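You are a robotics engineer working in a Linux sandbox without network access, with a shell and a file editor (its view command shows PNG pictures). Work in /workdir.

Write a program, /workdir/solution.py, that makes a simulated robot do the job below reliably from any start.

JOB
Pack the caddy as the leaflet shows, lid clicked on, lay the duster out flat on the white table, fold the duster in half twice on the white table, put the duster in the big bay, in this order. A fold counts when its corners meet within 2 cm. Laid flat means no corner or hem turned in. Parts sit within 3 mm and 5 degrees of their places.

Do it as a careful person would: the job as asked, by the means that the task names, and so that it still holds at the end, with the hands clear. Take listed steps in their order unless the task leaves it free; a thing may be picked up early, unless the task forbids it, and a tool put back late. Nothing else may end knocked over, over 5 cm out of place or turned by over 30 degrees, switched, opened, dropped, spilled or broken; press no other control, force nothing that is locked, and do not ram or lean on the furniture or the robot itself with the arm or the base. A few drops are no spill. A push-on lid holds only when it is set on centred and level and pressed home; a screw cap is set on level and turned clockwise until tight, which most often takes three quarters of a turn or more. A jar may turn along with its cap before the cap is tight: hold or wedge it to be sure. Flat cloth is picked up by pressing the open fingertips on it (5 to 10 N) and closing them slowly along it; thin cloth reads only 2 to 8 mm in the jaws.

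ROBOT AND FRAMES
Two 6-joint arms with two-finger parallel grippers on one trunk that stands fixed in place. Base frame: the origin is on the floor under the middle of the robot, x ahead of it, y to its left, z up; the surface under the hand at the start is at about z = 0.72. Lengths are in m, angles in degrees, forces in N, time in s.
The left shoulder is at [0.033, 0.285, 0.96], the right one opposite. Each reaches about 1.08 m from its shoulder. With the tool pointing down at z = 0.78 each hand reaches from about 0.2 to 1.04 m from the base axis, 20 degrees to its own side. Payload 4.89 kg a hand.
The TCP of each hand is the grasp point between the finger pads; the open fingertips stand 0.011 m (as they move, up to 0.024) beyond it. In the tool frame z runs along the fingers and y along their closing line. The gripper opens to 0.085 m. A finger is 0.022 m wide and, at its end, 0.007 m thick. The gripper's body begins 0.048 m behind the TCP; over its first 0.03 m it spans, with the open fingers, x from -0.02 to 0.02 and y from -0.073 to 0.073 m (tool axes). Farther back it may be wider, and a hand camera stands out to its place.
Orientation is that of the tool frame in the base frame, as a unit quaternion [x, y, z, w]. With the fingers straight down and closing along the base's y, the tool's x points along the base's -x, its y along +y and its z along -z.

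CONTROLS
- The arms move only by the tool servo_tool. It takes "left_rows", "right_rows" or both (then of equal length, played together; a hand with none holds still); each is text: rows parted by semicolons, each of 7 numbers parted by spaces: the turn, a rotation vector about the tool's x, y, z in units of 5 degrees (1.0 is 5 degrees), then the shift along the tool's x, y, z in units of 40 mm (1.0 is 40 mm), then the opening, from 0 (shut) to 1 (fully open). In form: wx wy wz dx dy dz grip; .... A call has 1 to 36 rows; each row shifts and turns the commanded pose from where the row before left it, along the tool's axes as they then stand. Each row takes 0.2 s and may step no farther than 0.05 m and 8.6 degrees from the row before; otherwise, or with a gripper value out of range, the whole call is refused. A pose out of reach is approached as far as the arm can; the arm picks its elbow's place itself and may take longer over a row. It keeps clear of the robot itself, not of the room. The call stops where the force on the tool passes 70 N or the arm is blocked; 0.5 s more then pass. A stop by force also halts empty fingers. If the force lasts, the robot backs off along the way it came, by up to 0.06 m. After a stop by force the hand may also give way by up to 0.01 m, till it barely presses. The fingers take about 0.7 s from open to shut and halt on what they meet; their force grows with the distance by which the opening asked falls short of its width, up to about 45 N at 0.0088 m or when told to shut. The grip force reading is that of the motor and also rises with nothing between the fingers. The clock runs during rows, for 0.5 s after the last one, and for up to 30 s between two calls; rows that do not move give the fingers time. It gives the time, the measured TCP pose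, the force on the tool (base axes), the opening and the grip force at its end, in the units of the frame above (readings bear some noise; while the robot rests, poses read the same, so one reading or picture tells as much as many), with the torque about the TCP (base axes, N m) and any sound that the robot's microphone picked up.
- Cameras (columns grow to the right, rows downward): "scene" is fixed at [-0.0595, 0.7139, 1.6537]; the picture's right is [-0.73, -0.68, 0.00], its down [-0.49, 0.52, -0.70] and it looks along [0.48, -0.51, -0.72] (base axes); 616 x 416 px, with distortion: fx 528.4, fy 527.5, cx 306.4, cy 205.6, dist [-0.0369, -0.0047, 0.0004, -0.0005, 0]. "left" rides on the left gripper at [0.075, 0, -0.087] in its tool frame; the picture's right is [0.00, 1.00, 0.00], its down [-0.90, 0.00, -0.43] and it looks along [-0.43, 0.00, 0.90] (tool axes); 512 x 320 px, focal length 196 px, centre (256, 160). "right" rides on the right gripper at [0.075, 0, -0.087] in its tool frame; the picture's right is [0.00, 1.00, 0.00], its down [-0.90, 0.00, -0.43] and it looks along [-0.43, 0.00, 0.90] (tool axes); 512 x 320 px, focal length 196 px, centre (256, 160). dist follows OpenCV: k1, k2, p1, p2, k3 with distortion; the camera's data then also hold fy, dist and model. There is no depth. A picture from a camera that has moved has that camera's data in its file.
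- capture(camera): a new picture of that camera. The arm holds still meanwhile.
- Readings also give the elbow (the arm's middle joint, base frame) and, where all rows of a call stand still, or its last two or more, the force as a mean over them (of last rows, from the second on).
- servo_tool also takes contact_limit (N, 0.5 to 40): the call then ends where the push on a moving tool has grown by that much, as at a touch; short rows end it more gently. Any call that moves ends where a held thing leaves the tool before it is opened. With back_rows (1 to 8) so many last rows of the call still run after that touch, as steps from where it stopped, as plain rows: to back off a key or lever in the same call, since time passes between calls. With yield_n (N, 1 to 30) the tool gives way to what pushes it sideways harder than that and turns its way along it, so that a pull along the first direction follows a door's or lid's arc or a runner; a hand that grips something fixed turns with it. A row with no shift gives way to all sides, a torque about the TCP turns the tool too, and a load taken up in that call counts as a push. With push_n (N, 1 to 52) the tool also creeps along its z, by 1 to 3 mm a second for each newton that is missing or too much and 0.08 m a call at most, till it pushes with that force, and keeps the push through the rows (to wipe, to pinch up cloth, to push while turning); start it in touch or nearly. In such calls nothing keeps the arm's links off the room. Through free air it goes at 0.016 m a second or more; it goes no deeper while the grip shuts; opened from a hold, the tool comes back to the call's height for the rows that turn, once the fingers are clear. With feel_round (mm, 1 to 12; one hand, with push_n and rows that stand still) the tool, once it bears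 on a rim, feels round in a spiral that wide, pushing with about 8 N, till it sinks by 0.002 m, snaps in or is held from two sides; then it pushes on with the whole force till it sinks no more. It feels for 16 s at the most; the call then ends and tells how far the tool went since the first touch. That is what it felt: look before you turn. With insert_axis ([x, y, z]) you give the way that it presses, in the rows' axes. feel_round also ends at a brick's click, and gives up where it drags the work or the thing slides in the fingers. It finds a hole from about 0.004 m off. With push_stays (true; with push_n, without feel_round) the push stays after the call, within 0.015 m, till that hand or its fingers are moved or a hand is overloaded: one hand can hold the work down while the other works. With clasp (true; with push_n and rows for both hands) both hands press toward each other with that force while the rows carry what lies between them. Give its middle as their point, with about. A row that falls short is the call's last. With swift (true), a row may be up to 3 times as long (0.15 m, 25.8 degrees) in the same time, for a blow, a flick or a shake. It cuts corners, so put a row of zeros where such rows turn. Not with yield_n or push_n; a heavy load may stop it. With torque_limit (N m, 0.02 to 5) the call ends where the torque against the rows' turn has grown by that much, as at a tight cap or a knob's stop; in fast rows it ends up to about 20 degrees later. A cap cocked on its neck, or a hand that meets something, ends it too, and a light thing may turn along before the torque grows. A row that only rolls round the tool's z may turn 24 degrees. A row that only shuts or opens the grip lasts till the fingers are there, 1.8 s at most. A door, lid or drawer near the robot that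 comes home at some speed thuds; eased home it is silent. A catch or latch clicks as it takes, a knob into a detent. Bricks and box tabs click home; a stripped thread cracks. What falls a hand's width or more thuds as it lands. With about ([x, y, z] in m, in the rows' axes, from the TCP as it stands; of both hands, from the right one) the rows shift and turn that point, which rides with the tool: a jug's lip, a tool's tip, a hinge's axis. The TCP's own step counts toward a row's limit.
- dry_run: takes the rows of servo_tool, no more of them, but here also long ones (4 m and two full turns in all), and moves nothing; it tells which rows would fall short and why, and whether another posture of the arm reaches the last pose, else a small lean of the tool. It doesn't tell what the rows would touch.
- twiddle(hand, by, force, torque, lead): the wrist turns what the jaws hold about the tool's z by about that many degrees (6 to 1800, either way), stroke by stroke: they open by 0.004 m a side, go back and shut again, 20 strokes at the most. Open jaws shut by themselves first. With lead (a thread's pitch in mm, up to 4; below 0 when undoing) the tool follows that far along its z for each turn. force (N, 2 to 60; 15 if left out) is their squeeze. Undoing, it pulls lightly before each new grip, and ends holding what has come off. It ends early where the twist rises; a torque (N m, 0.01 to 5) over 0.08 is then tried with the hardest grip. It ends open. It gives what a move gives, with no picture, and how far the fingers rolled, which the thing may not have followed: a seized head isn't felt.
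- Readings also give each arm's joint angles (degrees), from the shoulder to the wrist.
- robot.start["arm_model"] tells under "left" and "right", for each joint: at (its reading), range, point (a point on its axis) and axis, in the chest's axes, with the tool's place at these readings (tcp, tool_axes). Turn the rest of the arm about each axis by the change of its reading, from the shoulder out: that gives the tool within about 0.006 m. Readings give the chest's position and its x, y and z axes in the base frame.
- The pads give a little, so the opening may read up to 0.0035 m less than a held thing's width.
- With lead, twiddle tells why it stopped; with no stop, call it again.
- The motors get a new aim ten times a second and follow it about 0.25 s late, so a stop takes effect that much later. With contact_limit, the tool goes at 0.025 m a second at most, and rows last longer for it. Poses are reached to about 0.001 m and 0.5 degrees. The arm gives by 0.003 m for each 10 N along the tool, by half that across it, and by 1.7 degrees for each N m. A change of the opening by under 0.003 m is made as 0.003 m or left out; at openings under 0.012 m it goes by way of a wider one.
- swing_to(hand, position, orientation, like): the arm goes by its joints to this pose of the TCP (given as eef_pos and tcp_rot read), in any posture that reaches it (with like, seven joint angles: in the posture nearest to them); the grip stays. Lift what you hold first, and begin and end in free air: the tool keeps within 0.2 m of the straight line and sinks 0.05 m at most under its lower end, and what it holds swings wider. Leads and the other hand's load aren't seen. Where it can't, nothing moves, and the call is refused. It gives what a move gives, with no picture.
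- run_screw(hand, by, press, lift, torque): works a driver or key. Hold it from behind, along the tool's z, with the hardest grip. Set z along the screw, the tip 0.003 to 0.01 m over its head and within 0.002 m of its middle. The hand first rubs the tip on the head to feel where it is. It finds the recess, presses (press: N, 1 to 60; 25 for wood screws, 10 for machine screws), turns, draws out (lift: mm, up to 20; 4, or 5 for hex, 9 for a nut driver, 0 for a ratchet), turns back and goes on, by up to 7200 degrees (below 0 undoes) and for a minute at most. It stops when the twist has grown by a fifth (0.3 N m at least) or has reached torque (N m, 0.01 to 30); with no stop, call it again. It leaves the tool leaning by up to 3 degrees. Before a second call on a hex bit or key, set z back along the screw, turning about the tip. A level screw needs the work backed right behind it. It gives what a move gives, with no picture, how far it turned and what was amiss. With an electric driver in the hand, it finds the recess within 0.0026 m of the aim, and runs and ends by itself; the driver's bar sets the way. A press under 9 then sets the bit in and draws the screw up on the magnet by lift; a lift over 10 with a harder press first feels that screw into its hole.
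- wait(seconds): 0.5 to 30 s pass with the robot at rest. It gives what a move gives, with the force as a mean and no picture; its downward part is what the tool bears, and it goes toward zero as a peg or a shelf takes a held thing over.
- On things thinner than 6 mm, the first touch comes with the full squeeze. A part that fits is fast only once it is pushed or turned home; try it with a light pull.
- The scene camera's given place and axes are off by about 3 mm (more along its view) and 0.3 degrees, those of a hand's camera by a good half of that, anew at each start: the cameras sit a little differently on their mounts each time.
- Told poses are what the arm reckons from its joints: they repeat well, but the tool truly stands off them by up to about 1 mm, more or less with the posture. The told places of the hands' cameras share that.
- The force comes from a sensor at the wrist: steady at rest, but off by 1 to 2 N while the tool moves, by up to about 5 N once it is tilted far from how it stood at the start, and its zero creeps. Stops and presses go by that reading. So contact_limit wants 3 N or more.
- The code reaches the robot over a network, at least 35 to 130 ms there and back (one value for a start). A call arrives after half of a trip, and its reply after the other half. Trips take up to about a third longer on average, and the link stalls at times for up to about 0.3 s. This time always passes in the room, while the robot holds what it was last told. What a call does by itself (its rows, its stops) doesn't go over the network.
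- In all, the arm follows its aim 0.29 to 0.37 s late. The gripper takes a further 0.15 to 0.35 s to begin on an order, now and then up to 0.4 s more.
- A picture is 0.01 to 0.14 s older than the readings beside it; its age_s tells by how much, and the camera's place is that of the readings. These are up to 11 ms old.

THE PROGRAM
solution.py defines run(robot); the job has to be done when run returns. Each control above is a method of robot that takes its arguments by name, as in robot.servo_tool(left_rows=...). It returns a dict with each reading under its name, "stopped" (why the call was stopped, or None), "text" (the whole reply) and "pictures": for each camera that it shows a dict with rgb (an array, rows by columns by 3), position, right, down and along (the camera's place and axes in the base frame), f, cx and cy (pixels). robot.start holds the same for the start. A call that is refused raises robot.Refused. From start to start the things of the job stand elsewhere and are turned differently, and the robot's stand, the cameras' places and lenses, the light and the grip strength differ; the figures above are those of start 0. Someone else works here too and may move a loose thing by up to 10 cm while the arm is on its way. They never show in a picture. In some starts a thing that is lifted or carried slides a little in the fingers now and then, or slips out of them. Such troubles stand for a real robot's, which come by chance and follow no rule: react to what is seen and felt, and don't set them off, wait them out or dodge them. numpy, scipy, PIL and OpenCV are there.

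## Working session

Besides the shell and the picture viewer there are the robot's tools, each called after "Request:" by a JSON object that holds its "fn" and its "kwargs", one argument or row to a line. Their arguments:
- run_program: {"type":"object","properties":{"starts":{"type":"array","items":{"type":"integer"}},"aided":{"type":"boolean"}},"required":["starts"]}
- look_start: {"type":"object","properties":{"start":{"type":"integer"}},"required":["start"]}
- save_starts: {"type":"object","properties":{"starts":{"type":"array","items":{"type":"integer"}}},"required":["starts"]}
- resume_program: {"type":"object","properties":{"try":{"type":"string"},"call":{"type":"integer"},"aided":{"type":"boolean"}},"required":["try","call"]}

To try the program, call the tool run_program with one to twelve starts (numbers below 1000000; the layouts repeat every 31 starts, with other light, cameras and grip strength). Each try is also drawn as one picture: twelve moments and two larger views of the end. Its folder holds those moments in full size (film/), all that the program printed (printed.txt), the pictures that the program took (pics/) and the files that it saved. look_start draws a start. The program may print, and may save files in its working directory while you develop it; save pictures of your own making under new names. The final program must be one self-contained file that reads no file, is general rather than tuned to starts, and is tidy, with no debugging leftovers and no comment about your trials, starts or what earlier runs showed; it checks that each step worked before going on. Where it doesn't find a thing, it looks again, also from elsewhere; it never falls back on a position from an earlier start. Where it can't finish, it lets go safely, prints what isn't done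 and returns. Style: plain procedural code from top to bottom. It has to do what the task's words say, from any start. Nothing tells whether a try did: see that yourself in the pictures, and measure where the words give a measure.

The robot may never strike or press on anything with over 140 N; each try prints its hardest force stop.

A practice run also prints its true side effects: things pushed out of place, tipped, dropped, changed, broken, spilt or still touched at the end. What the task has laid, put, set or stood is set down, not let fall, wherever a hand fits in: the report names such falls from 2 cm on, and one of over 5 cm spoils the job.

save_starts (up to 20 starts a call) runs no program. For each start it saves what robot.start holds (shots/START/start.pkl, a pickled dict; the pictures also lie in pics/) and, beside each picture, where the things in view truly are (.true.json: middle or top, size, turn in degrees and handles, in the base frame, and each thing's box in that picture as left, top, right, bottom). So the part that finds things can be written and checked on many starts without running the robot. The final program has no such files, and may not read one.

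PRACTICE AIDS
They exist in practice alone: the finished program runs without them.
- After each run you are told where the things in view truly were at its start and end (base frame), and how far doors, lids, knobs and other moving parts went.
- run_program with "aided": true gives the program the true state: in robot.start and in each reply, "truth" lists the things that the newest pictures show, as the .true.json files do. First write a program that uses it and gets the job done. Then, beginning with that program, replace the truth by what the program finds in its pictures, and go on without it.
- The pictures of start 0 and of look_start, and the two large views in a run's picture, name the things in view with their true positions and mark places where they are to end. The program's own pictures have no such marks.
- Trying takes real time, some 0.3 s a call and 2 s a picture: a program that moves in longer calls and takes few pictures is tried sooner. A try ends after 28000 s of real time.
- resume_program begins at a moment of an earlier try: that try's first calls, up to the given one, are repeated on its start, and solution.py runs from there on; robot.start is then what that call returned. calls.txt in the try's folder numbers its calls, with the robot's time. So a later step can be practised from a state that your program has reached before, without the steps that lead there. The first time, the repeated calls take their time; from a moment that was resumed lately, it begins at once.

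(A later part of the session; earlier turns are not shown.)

View /workdir/view/a.png

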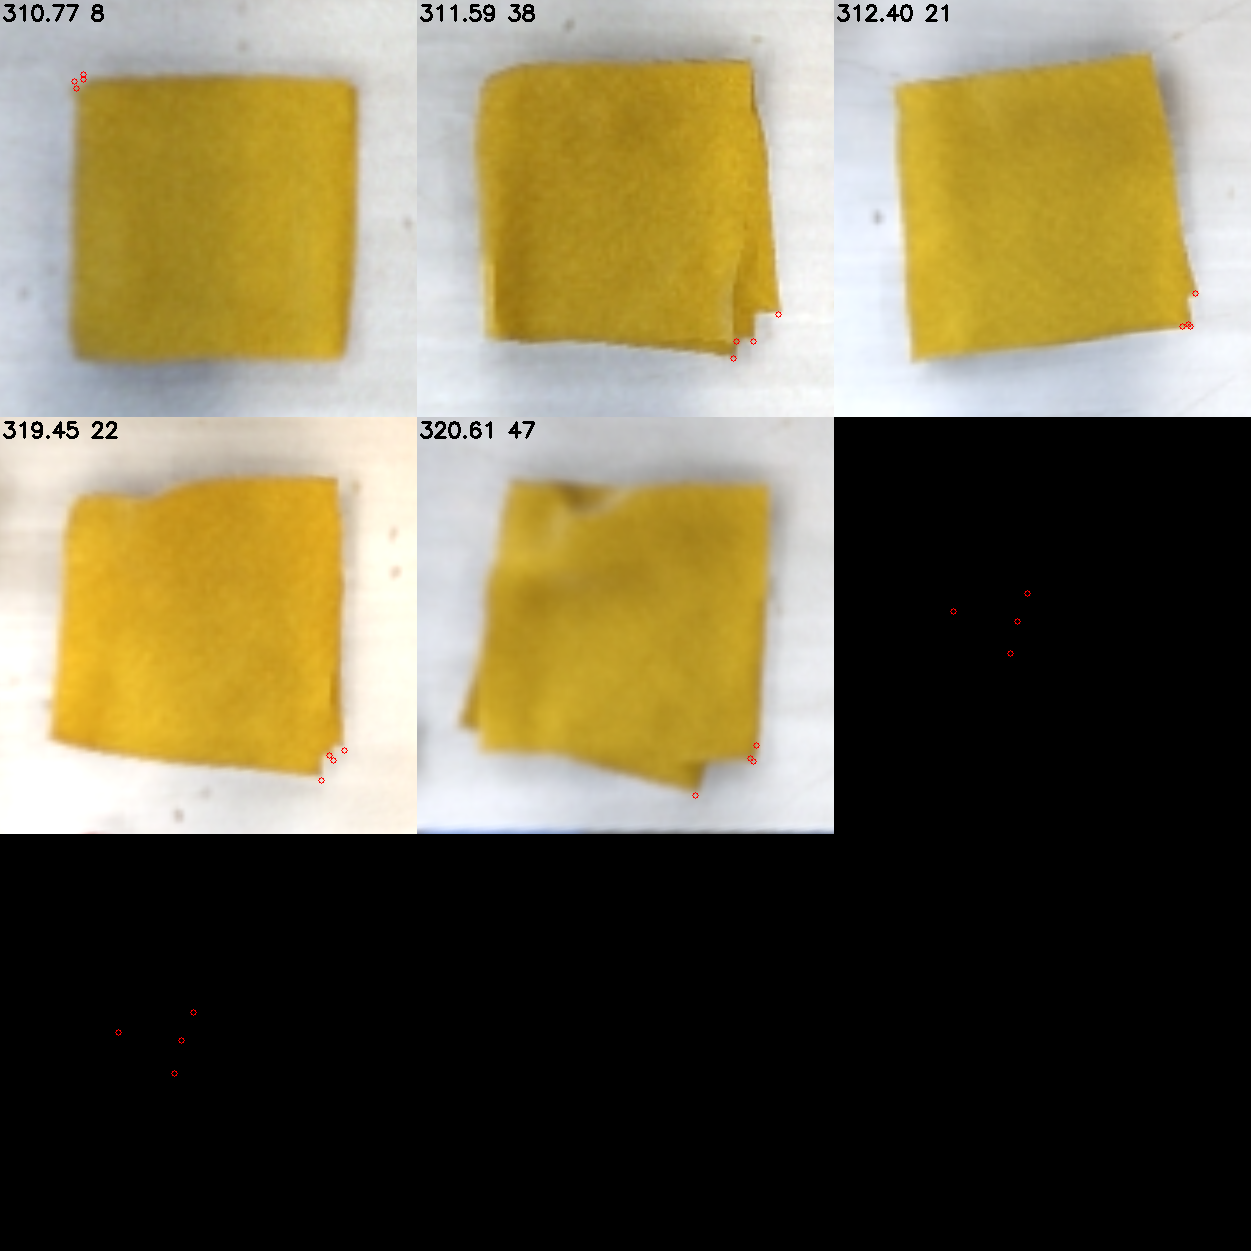

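```bash
cd /workdir; dev/sm 057; for s in 310 311 312 319 320; do echo == $s; grep -E "^HALVES" runs/057_start$s/log.txt | cut -c8-; done
```

```text
310 0.07 | @13 19 . 48 > 73 > 89 i33 89 > 98(s6 c16 h1) i16 100(s2 c10 h1) u1:28>23 !arm did not 100(s2 c10 h1) u2:23>15 u1:16>16  || flat D5 z[12,16,1,1] l2.7 r2.0  || fold1 [9, 13] r2.7 l8.0 r2.4 l3.2 r4.4 l4.4  || fold2 9 l3.2  || bay 41 @724
311 0.07 | @14 15 > 45 > 65 > 88 i36 96(s10 c12 h6) u1:18>9 u1:17>15 u0:15>10  || flat D5 z[6,9,1,10] l2.4 r2.4  || fold1 [2, 15] l4.4 r3.2  || fold2 38 l4.0  || bay 42 @524
312 0.049 | @13 20 > 60 > 98(s3 c6 h2)  || flat D8 z[1,2,1,9] l2.0 r2.0  || fold1 [8, 11] l3.1 r3.5  || fold2 22 l2.7  || bay 42 @346
313 0.07 | @16 15 > 50 > 64 > 83 > 87 i37 97(s10 c10 h1) u2:13>7 u0:16>12 u0:12>12 > !duster would not @470
314 0.049 | @16 12 . 31 > 29 > 30 > 25 > 19 . 25 > !duster would not @475
315 0.07 | @14 17 > 46 > 65 > 58 > 72 > 87 i40 87 > !duster would not @452
316 0.07 | @15 17 . 42 > 81 > 97(s11 c15 h3) u1:1>1 u1:1>1 > 98(s8 c15 h2) u2:5>1 u2:12>10 u2:3>3 u1:16>8 u1:1>2 u0:10>11 u1:3>1 u2:9>7 > !duster would not @572
317 0.049 | @15 18 . 26 > 48 . 50 > 54 > 65 > 64 . !duster would not @444
318 0.049 | @15 20 > 57 > 63 > 98(s5 c16 h1) i16 98(s4 c16 h1) > 99(s5 c13 h1) u0:15>13 u0:13>13 > !duster would not @444
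319 0.049 | @13 21 > 67 > 96(s13 c9 h1) u0:1>1 u1:16>8  || flat D1 z[1,1,1,8] l2.0 r2.0  || fold1 [2, 4] l3.1 r3.1  || fold2 23 l10.9  || bay 39 @395
320 0.07 | @14 16 . 36 > 69 > 77 > 95(s12 c9 h4) u2:11>5  || flat D8 z[1,11,1,1] l2.1 r2.1  || fold1 [7, 9] l2.9 r3.1  || fold2 48 l3.6  || bay 43 @544
321 0.07 | @13 18 . 44 > 58 > 88 i54 91 i23 91 i24 92 i14 92 > 100(s4 c19 h2) i19 100(s3 c12 h2) u2:24>10 u1:20>4 u2:10>54  || flat D32 z[8,3,4,12] l2.8 r2.0  || fold1 [18, 42] l3.2 r9.9 !duster is not @557
== 310
pinch (-121 -161 12) (133 -161 1) (-128 164 16) (130 176 1)
hang (-12 -160 41) (-5 -159 33) (-13 163 37) (9 175 35)
land (-127 160 1) (-133 160 1) (-128 -172 1) (-130 -177 1)
end (-171 160 1) (-179 155 2) (-171 -172 1) (-161 -181 2)
pinch (-140 68 2) (-132 81 1) (131 80 2) (150 68 1)
undone (-174 71 3) (-165 83 1) (158 71 2) (165 64 1)
pinch (-128 84 2) (-126 89 1) (126 80 1) (139 68 1)
undone (-157 91 2) (-154 95 1) (162 64 1) (165 56 1)
pinch (-135 75 2) (-134 76 1) (130 78 1) (136 73 1)
hang (-12 78 31) (6 70 34) (9 78 32) (-1 80 34)
land (-124 -82 1) (-129 -77 1) (-136 -78 7) (-137 -77 1)
end (-169 -82 1) (-174 -78 1) (-173 -83 7) (-177 -78 2)
pinch (-89 -91 2) (-87 -89 1) (-84 -91 1) (-83 -96 3)
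hang (-97 -45 24) (-114 -36 24) (-112 -70 2) (-107 -45 34)
land (-100 -82 7) (-116 -68 22) (-123 -65 35) (-94 -81 10)
end (-108 -84 7) (-124 -65 22) (-130 -63 30) (-104 -84 7)
== 311
pinch (-135 -165 1) (133 -157 9) (-128 170 8) (123 170 3)
hang (-1 -166 28) (10 -157 29) (-15 168 35) (10 171 37)
land (-132 -167 2) (-134 -165 1) (-130 168 10) (-130 170 1)
end (-177 -163 3) (-178 -164 1) (-163 172 10) (-175 170 1)
pinch (-135 -65 9) (-134 -77 1) (135 -71 3) (141 -63 1)
hang (-26 -70 31) (-8 -79 29) (16 -86 35) (-13 -68 16)
land (-128 -73 16) (-126 -85 5) (-111 -96 1) (-136 -74 6)
end (-169 -71 16) (-169 -81 7) (-153 -96 1) (-179 -69 8)
pinch (-131 -64 8) (-121 -76 8) (-120 -65 16) (-105 -93 1)
hang (-122 -59 6) (-110 -66 5) (-110 -53 14) (-100 -90 1)
land (-130 -65 26) (-125 -72 12) (-125 -58 23) (-117 -96 7)
end (-128 -62 15) (-107 -72 12) (-102 -61 21) (-106 -97 7)
== 312
pinch (-148 -164 2) (148 -169 1) (-146 170 1) (143 165 9)
hang (6 -161 20) (14 -168 26) (-14 174 27) (15 165 31)
land (-150 -165 3) (-143 -172 1) (-151 171 2) (-149 163 1)
end (-195 -164 3) (-187 -171 1) (-195 172 2) (-193 164 1)
pinch (-136 -84 2) (-132 -79 1) (135 -78 2) (147 -68 1)
hang (-9 -84 29) (-3 -78 31) (5 -84 40) (-3 -80 27)
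land (-129 -90 1) (-124 -86 1) (-98 -99 1) (-117 -93 1)
end (-155 -99 2) (-155 -94 1) (-135 -102 1) (-154 -98 1)
pinch (-106 -84 1) (-102 -82 2) (-86 -90 1) (-86 -93 6)
hang (-130 -66 13) (-114 -64 6) (-123 -73 1) (-98 -81 23)
land (-123 -68 46) (-120 -68 29) (-123 -76 35) (-102 -89 21)
end (-128 -70 32) (-120 -68 16) (-126 -77 21) (-92 -88 20)
== 319
pinch (-144 -167 1) (146 -171 8) (-146 162 1) (150 165 1)
hang (-20 -165 26) (8 -165 24) (7 160 23) (10 165 22)
land (-151 -166 1) (-149 -170 1) (-151 167 2) (-152 168 1)
end (-195 -166 1) (-193 -170 1) (-194 167 2) (-195 168 1)
pinch (-135 -81 1) (-134 -80 2) (134 -81 1) (141 -80 1)
hang (3 -81 27) (-3 -80 31) (9 -80 31) (0 -66 12)
land (-132 -85 3) (-131 -84 4) (-124 -82 2) (-142 -69 1)
end (-174 -74 2) (-171 -72 4) (-168 -81 3) (-186 -67 4)
pinch (-130 -42 4) (-119 -51 2) (-114 -50 4) (-114 -58 3)
hang (-128 -44 2) (-108 -56 14) (-95 -57 23) (-122 -59 10)
land (-128 -68 33) (-112 -77 13) (-96 -75 11) (-125 -83 23)
end (-132 -70 27) (-115 -79 10) (-98 -77 10) (-132 -84 15)
== 320
pinch (-130 -167 1) (135 -165 4) (-134 168 1) (127 161 10)
hang (-22 -161 30) (15 -166 29) (-2 169 30) (12 158 32)
land (-131 -168 2) (-125 -172 1) (-135 168 2) (-135 159 1)
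end (-174 -168 2) (-168 -172 1) (-178 168 3) (-179 159 1)
pinch (-135 -74 2) (-131 -74 1) (134 -75 5) (150 -61 1)
hang (-8 -77 28) (7 -70 28) (17 -76 33) (7 -43 1)
land (-136 -74 5) (-134 -72 2) (-124 -76 1) (-155 -40 3)
end (-177 -73 5) (-175 -71 2) (-167 -75 1) (-197 -38 4)
pinch (-122 -39 1) (-101 -70 6) (-99 -68 3) (-87 -73 1)
hang (-104 -34 1) (-84 -67 1) (-82 -63 1) (-83 -62 1)
land (-126 -38 11) (-102 -70 12) (-102 -67 8) (-106 -64 7)
end (-123 -37 12) (-96 -70 10) (-97 -67 7) (-105 -63 7)
```

```bash
cd /workdir; dev/sm 056 | sed -E 's/ .*\|\| flat/ flat/' | grep flat; for d in runs/056_start*; do grep -E "^HALVES" $d/log.txt | cut -c8- | sed -n '5,8p' | sed "s/^/${d##*start} /"; done
```

```text
279 flat D75 z[19,1,1,27] @723
280 flat D8 z[6,7,1,12]  || square D3 z[5,7,1,12] l2.1 r2.3  || fold1 [7, 12] l2.3 r2.1  || fold2 37 l2.8  || bay 57 @680
281 flat D22 z[1,15,4,10] l2.1 r2.1  || fold1 [6, 27] l3.2 r3.2  || fold2 90 l3.7  || bay 74 @641
282 flat D3 z[1,8,1,21] l2.5 r2.2  || fold1 [5, 23] l3.2 r3.2  || fold2 103 l4.0  || bay 75 @714
283 flat D18 z[1,14,1,17] l2.0 r2.5  || fold1 [6, 24] l2.5 r2.8  || fold2 52 l3.1  || bay 39 @781
284 flat D25 z[8,20,1,10] l2.2 r2.2  || fold1 [11, 28] l3.2 r3.2  || fold2 85 l4.7  || bay 58 @664
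285 flat D8 z[1,1,12,17] l1.9 r1.9  || fold1 [5, 10] l2.9 r2.6  || fold2 29 l3.8  || bay 32 @939
286 flat D59 z[6,1,2,14] @715
287 flat D18 z[1,2,1,5] l2.0 r2.0  || fold1 [6, 13] l2.3 r2.3  || fold2 78 l3.2  || bay 49 @862
288 flat D102 z[1,11,2,4]  || square D96 z[1,8,2,7] l2.0 r4.0  || fold1 [10, 19] l10.8 r3.2  || fold2 24 l4.4  || bay 66 @1022
289 flat D52 z[2,1,6,1] @753
290 flat D15 z[1,21,1,3] l2.0 r2.0  || fold1 [9, 49] l2.0 r2.4  || fold2 82 l3.2  || bay 73 @678
279 pinch (-143 -84 2) (-142 -87 7) (137 -87 7) (158 -80 1)
279 hang (-7 -75 17) (-34 -84 23) (23 -87 34) (-6 -92 18)
279 land (-146 -82 1) (-149 -84 4) (-90 -89 1) (-136 -92 1)
279 end (-131 -35 2) (-128 -38 4) (-81 -42 1) (-121 -45 1)
280 pinch (-144 -80 1) (-144 -75 13) (150 -77 7) (153 -81 1)
280 hang (-17 -73 16) (-40 -68 33) (8 -70 17) (-8 -72 14)
280 land (-150 -84 2) (-136 -87 16) (-134 -81 1) (-145 -80 1)
280 end (-135 -29 4) (-105 -38 16) (-129 -30 1) (-138 -28 3)
281 pinch (-147 -70 7) (-146 -72 1) (131 -98 4) (132 -68 1)
281 hang (-31 -42 19) (-17 -48 18) (11 -115 68) (-22 -67 32)
281 land (-152 -52 6) (-144 -57 3) (-77 -125 5) (-130 -73 13)
281 end (-122 -7 14) (-127 -6 4) (-66 -72 4) (-115 -20 13)
282 pinch (-143 -60 3) (-141 -53 24) (130 -96 3) (145 -85 1)
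282 hang (-21 -32 22) (-44 -37 39) (14 -110 61) (-25 -71 10)
282 land (-142 -43 3) (-129 -47 25) (-74 -123 1) (-143 -81 8)
282 end (-132 7 3) (-117 1 24) (-66 -72 1) (-135 -32 7)
283 pinch (-140 -84 1) (-140 -88 5) (131 -81 21) (150 -84 6)
283 hang (-7 -77 15) (-32 -85 30) (28 -81 37) (11 -83 16)
283 land (-147 -81 2) (-143 -86 12) (-95 -76 1) (-141 -87 2)
283 end (-138 -31 2) (-119 -45 12) (-86 -26 1) (-132 -37 1)
284 pinch (-149 -74 4) (-131 -64 21) (129 -92 17) (145 -80 7)
284 hang (-20 -83 19) (-34 -70 39) (17 -109 63) (2 -75 19)
284 land (-148 -76 26) (-119 -51 28) (-76 -123 1) (-132 -72 15)
284 end (-122 -8 22) (-88 2 27) (-62 -65 1) (-106 -7 13)
285 pinch (-140 -86 1) (-137 -85 11) (143 -74 2) (146 -80 1)
285 hang (-12 -72 20) (-35 -82 35) (16 -74 24) (-1 -88 22)
285 land (-142 -88 1) (-138 -86 14) (-114 -98 1) (-122 -98 2)
285 end (-124 -35 1) (-114 -36 11) (-98 -48 2) (-106 -49 3)
287 pinch (-136 -88 1) (-129 -97 2) (135 -55 7) (148 -64 7)
287 hang (2 -73 16) (7 -108 67) (21 -41 42) (5 -56 33)
287 land (-148 -81 1) (-105 -110 1) (-81 -45 9) (-108 -51 1)
287 end (-136 -12 1) (-110 -40 1) (-63 16 8) (-90 13 1)
288 pinch (-157 -64 1) (-141 -79 5) (119 -88 3) (145 -87 2)
288 hang (-19 -79 23) (2 -68 11) (22 -73 30) (7 -74 11)
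288 land (-138 -85 5) (-152 -74 6) (-129 -82 3) (-151 -74 1)
288 end (-134 -31 5) (-150 -21 6) (-128 -29 3) (-149 -22 1)
290 pinch (-149 -69 1) (-144 -67 4) (113 -54 1) (145 -90 1)
290 hang (-4 1 1) (-32 -40 27) (-15 -23 11) (21 -80 19)
290 land (-182 -11 9) (-145 -50 5) (-151 -16 6) (-138 -82 6)
290 end (-185 44 10) (-147 3 4) (-155 40 6) (-145 -27 3)
```

```bash
cd /workdir; cat src/b_pictures.py | sed -n 1,109p; sed -n 1,75p src/c_things.py
```

```text
# ---------------------------------------------------------------- pictures

def snap(robot, hand):
    """A picture from a hand's camera, with the hand's pose and a mask of what its gripper leaves free."""
    view = dict(robot.capture(camera=hand)["pictures"][hand])
    view["hand"], view["pose"], view["width"] = hand, where(hand), width(hand)
    view = remounted(view, now["mount"][hand])
    view["free"] = gripper_free(view)
    view["colour"] = balanced(view)
    return view


def remounted(view, error):
    """The view from a camera that sits off by this shift (m) and turn (degrees) in its own axes."""
    frame = np.stack([view["right"], view["down"], view["along"]], 1).astype(float)
    right, down, along = (frame @ turn(error[3:])).T
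    return dict(view, position=view["position"] + frame @ error[:3], right=right, down=down, along=along)


def gripper_free(view):
    """Where in a hand's picture the gripper itself is not."""
    rows, columns = view["rgb"].shape[:2]
    half = view["width"] / 2
    reach = tip_length(view["width"])
    hidden = np.zeros((rows, columns), np.uint8)
    frame, tcp = axes(view["pose"]), view["pose"][:3]
    pad = [(x, y, z) for x in (-0.014, 0.014) for y in (half - 0.002, half + 0.011) for z in (reach + 0.003, -0.02)]
    link = [(x, y, z) for x in (-0.016, 0.018) for y, z in ((half - 0.003, reach - 0.03), (half + 0.022, reach - 0.026),
                                                           (0.075, -0.06), (0.012, -0.055))]
    body = [(x, y, z) for x in (-0.03, 0.022) for y in (0.0, 0.045) for z in (-0.046, -0.06)]
    for part in (pad, link, body):
        for side in (-1, 1):
            points = project(view, tcp + (np.array(part) * [1, side, 1]) @ frame.T)
            cv2.fillConvexPoly(hidden, cv2.convexHull(np.round(points).astype(np.int32)), 1)
    return hidden == 0


def balanced(view):
    """The picture's colours, scaled so that the white table reads about (1, 1, 1)."""
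    rgb = view["rgb"].astype(np.float32)
    pixels = rgb[view["free"]][::7]
    red, green, blue = pixels.T
    total = red + green + blue + 1
    pale = (np.abs((red - blue) / total - 0.04) < 0.085) & (np.abs((2 * green - red - blue) / total) < 0.05) & (blue > 70)
    if pale.mean() > 0.1:
        now["white", view["hand"]] = np.median(pixels[pale], axis=0)
    return rgb / now.get(("white", view["hand"]), np.float32([195, 183, 170]))


def project(view, points):
    """The pixels (column, row) at which points of the base frame show."""
    d = np.asarray(points, float) - view["position"]
    depth = np.maximum(d @ view["along"], 1e-3)
    return np.stack([view["f"] * (d @ view["right"]) / depth + view["cx"] - 0.5,
                     view["f"] * (d @ view["down"]) / depth + view["cy"] - 0.5], -1)


def on_level(view, pixels, z):
    """The points at height z that show at these pixels."""
    pixels = np.asarray(pixels, float)
    rays = (view["along"] + (pixels[..., :1] + 0.5 - view["cx"]) / view["f"] * view["right"]
            + (pixels[..., 1:] + 0.5 - view["cy"]) / view["f"] * view["down"])
    return view["position"] + rays * (z - view["position"][2]) / np.minimum(rays[..., 2:], -1e-3)


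def make_grid(low, high, cell):
    """A map of the table: rows run along x and columns along y."""
    shape = np.ceil((np.array(high[:2]) - low[:2]) / cell).astype(int)
    return {"low": np.array(low[:2], float), "cell": cell, "shape": tuple(shape)}


def grid_places(grid, cells=None):
    cells = np.moveaxis(np.indices(grid["shape"]), 0, -1) if cells is None else np.asarray(cells, float)
    return grid["low"] + cells * grid["cell"]


def grid_sample(grid, values, places, outside=0.0):
    cells = (np.asarray(places, float)[..., :2] - grid["low"]) / grid["cell"]
    return ndimage.map_coordinates(values.astype(np.float32), np.moveaxis(np.atleast_2d(cells), -1, 0),
                                   order=1, cval=outside)


def with_height(places, z):
    places = np.asarray(places, float)[..., :2]
    return np.concatenate([places, np.full(places.shape[:-1] + (1,), z)], -1)


def from_above(view, grid, z):
    """A picture redrawn on a map at height z, and the cells that it really shows."""
    pixels = project(view, with_height(grid_places(grid), z)).astype(np.float32)
    colour = cv2.remap(view["colour"], pixels[..., 0], pixels[..., 1], cv2.INTER_LINEAR)
    seen = cv2.remap(view["free"].astype(np.float32), pixels[..., 0], pixels[..., 1], cv2.INTER_LINEAR) > 0.999
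    return colour, seen


def viewpoint(hand, target, height, yaw=0.0, slant=0.0):
    """A pose from which the camera, this high over the target, has it in the picture's clear upper part."""
    ahead = toward(yaw)
    for back in np.arange(0.0, 0.5, 0.03):
        away = unit(np.array(target[:2]) - now["shoulder"][hand][:2])
        camera = np.append(target[:2] - ahead * height * math.tan(math.radians(slant)) - away * back, TABLE_Z + height)
        sight = np.array(target[:2]) - camera[:2]
        p = pose(camera, 0.0, yaw, unit(sight) * math.degrees(math.atan2(length(sight), height)) - 10 * ahead)
        p[:3] = camera - axes(p) @ CAMERA_ON_TOOL
        if arm_stretch(hand, p)[0] < 0.8:
            break
    return p


# ---------------------------------------------------------------- the caddy and its parts
# A place is [x, y, heading of the thing's length]. The caddy's own axes run from its middle
# toward the big bay and to the left; seats are given in them.

FLOOR_Z, PLATE_Z, WALL_Z, HOLDER_Z = 0.726, 0.738, 0.748, 0.74
CADDY_SIZE, HOLDER_SIZE = (0.302, 0.212), (0.09, 0.044)
BAY_MIDDLE = (0.036, 0.0)
PLAY = 0.0012
PARTS = {
    "tin": {"size": (0.052, 0.052), "height": 0.033, "round": True, "grip": 0.016, "seat": (-0.115, 0.070), "rest": FLOOR_Z},
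    "lid": {"size": (0.054, 0.054), "height": 0.011, "round": True, "grip": 0.0025, "seat": (-0.115, 0.070), "rest": 0.753},
    "cork": {"size": (0.05, 0.035), "height": 0.03, "round": False, "grip": 0.016, "seat": (-0.115, 0.007), "rest": FLOOR_Z},
    "brush": {"size": (0.016, 0.016), "height": 0.084, "round": True, "grip": 0.022, "seat": (-0.115, -0.083), "rest": FLOOR_Z},
    "stick": {"size": (0.014, 0.014), "height": 0.06, "round": False, "grip": 0.027, "seat": (-0.115, -0.042), "rest": FLOOR_Z},
}

# Mixes of red, green and blue that read higher on a thing than round it. WOOD mixes their logarithms, so shade does not count.
WARM, RED, DARK, BROWN, WOOD = (1.0, 0.0, -1.0), (1.0, -1.6, 0.6), (-0.4, -0.4, -0.2), (0.4, -0.2, -0.8), (0.6, 0.0, -0.6)

# For each thing's top: its size, its height, and the ranges of its colour's depth and hue.
TOPS = {
    "caddy": (CADDY_SIZE, PLATE_Z, (0.1, 0.5), (0.24, 0.65)),
    "holder": (HOLDER_SIZE, HOLDER_Z, (0.12, 0.4), (0.33, 0.75)),
    "cork": ((0.048, 0.033), 0.75, (0.24, 0.55), (0.34, 0.62)),
    "tin": ((0.046, 0.046), 0.753, (0.3, 0.7), (0.16, 0.4)),
    "lid": ((0.052, 0.052), 0.731, (0.12, 1.0), (0.78, 1.6)),
}


def in_base(place, points):
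    points = np.asarray(points, float)
    return np.concatenate([place[:2] + spun(points, place[2]), points[..., 2:]], -1)


def seat_of(name):
    caddy = now["places"]["caddy"]
    return np.append(in_base(caddy, PARTS[name]["seat"]), caddy[2])


def solid(size, levels, rounded=False, middle=(0.0, 0.0)):
    """The corners of an upright box or cylinder, at each of the given heights."""
    unit_shape = [toward(a) for a in range(0, 360, 6)] if rounded else [(1, 1), (-1, 1), (-1, -1), (1, -1)]
    return np.vstack([with_height(np.array(unit_shape) * size / 2 + middle, z) for z in levels])


def part_solid(name, foot, margin=0.0):
    part = PARTS[name]
    return solid(np.array(part["size"]) + 2 * margin, (foot, foot + part["height"] + margin), part["round"])


def outline_model(name, foot=TABLE_Z):
    """A thing's outlines, each as (corners, colour mix, the faces that are no part of it as (axis, value))."""
    if name == "caddy":
        joint = BAY_MIDDLE[0] - 0.115
        blocks = [solid((0.072, CADDY_SIZE[1]), (TABLE_Z, PLATE_Z), middle=(joint - 0.036, 0.0)),
                  solid((0.23, CADDY_SIZE[1]), (TABLE_Z, WALL_Z), middle=BAY_MIDDLE)]
        pockets = [solid(np.array(part["size"]) + PLAY, (PLATE_Z,), part["round"], part["seat"])
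                   for part in PARTS.values() if part["rest"] == FLOOR_Z]
        return [(block, WOOD, [(0, joint)]) for block in blocks] + [(pocket, DARK, []) for pocket in pockets]
    if name == "holder":
        return [(solid(HOLDER_SIZE, (TABLE_Z, HOLDER_Z)), WARM, [])]
    if name == "tin":
        return [(solid((0.047, 0.047), (foot + 0.0332,), True), WARM, [])]
    if name == "brush":
        return [(solid((0.016, 0.016), (foot + 0.02, foot + 0.042), True), RED, [(2, foot + 0.02), (2, foot + 0.042)])]
    if name == "stick":
        return [(solid((0.0136, 0.0136), (foot + 0.022, foot + 0.06)), DARK, [(2, foot + 0.022)])]
    if name == "lid":
        return [(solid((0.0525, 0.0525), (foot, foot + 0.0107), True), RED, [])]
    bevelled = [solid((0.0475, 0.032), (foot, foot + 0.03)), solid((0.0495, 0.034), (foot + 0.001, foot + 0.029))]
    return [(np.vstack(bevelled), BROWN, [])]
```

```bash
cd /workdir; sed -n 1,110p src/d_packing.py; echo ...; sed -n '/^def pack_caddy/,$p' src/d_packing.py
```

```text
# ---------------------------------------------------------------- finding the way among the things

PACKER = "left"


def gripper_balls(p, gap):
    """The hand as balls: their middles in the base frame and their radii."""
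    half, tip = gap / 2, tip_length(gap)
    balls = [(x, side * (half + 0.004), z, 0.004) for x in (-0.007, 0.0, 0.007) for side in (-1, 1) for z in (tip - 0.004, tip - 0.018)]
    balls += [(0.0, side * y, z, radius) for side in (-1, 1) for y, z, radius in
              ((half + 0.011, tip - 0.036, 0.013), (half / 2 + 0.034, -0.04, 0.016), (0.053, -0.066, 0.02), (0.018, -0.066, 0.02))]
    balls += [(0.0, 0.0, -0.11, 0.042)] + [(0.08, y, -0.1, 0.02) for y in (-0.02, 0.02)]
    balls = np.array(balls)
    return p[:3] + balls[:, :3] @ axes(p).T, balls[:, 3]


def clearance(middles, radii, beside):
    """The least gap between the balls and the known things, other than those named."""
    things = []
    for name, place in now["places"].items():
        if name == "caddy":
            things += [(place, CADDY_SIZE, PLATE_Z, False),
                       (np.append(in_base(place, BAY_MIDDLE), place[2]), (0.23, CADDY_SIZE[1]), WALL_Z, False)] * (name not in beside)
        elif name == "holder":
            things.append((place, HOLDER_SIZE, HOLDER_Z, False))
        elif name not in beside:
            part = PARTS[name]
            things.append((place, part["size"], now["feet"][name] + part["height"], part["round"]))
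    least = 1.0
    for place, size, top, rounded in things:
        local = spun(middles[:, :2] - place[:2], -place[2])
        aside = np.linalg.norm(local, axis=1) - size[0] / 2 if rounded else np.linalg.norm(np.maximum(np.abs(local) - np.array(size) / 2, 0), axis=1)
        least = min(least, (np.hypot(np.maximum(aside, 0), np.maximum(middles[:, 2] - top, 0)) - radii).min())
    if now.get("heap") is not None:
        aside = np.linalg.norm(middles[:, None, :2] - now["heap"], axis=2).min(1)
        least = min(least, (np.hypot(aside, np.maximum(middles[:, 2] - 0.745, 0)) - radii).min() + 0.006)
    return least


def way_round(a, b):
    """The level stations from pose a to pose b that keep the hand away from the leaflet behind the caddy."""
    caddy = now["places"]["caddy"]
    local = [spun(p[:2] - caddy[:2], -caddy[2]) for p in (a, b)]
    if max(local[0][0], local[1][0]) < 0.1 or max(local[0][1], local[1][1]) < -0.2:
        return [a, b]
    corner = in_base(caddy, [0.05, min(local[0][1], local[1][1])])
    return [a, np.concatenate([corner, (a[2:] + b[2:]) / 2]), b]


def travel(robot, p, **options):
    """Bring the empty packing hand to a pose, over the top of everything on the table."""
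    here = where(PACKER)
    z = max(0.86, here[2], p[2])
    stations = way_round(at_height(here, z), at_height(p, z)) if length(here[:2] - p[:2]) > 0.03 else []
    go(robot, {PACKER: [leaned_to_reach(PACKER, station) for station in stations] + [p]}, rest=1, **options)


def look_over(robot, spot, height=0.45):
    p = viewpoint(PACKER, np.array(spot, float), height)
    here = where(PACKER)
    go(robot, {PACKER: [leaned_to_reach(PACKER, at_height(here, max(here[2], min(p[2], 1.05)))), p],
               "right": [at_height(where("right"), max(1.0, where("right")[2])), rest_pose("right")]}, rest=1, opening=FULL_OPEN)
    return snap(robot, PACKER)


# ---------------------------------------------------------------- looking for things

def find_caddy(robot):
    """Find the caddy from high above, and give the views that were taken."""
    views = []
    for spot in ((0.44, 0.12), (0.68, 0.08), (0.6, 0.35), (0.6, -0.15)):
        views.append(look_over(robot, spot))
        place = find_thing(views, "caddy", (0.25, -0.3), (1.0, 0.7), (4, 2)) if len(views) > 1 else None
        if place is not None:
            now["places"]["caddy"] = place
            return views
    raise Trouble("the caddy is not to be seen")


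def find_parts(robot, names, views=()):
    """Find loose things from high above, looking from more places while any is missing."""
    caddy, views, missing = now["places"]["caddy"], list(views), list(names)
    if len(views) < 2 or caddy[0] > 0.6:
        views.append(look_over(robot, caddy[:2] + [0.12, -0.24]))
    for spot in ((-0.08, -0.24), (0.2, -0.3), (0.0, -0.45), (0.0, 0.0), None):
        for name in list(missing):
            place = find_thing(views, name, caddy[:2] + [-0.2, -0.6], caddy[:2] + [0.38, -0.11], (3, 2))
            if place is not None:
                missing.remove(name)
                note_place(views, name, place)
        if not missing:
            outline = duster_outline(views, caddy[:2] + [0.0, -0.46])
            now["heap"] = None if outline is None else outline[::10]
            return
        if spot:
            views = views[-1:] + [look_over(robot, caddy[:2] + spot, 0.4)]
    raise Trouble("the %s is not to be seen" % missing[0])


def note_place(views, name, place):
    if name == "holder":
        fill_holder(views, place)
    else:
        now["places"][name], now["feet"][name] = place, TABLE_Z


def caddy_views(views, held=()):
    hiding = [standing_solid(name, 0.003) for name in now["packed"]] + list(held)
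...
def pack_caddy(robot):
    views = find_caddy(robot)
    find_parts(robot, ("holder", "cork", "tin", "lid"), views)
    learn_camera(robot)
    for name in PARTS:
        pack(robot, name)
```

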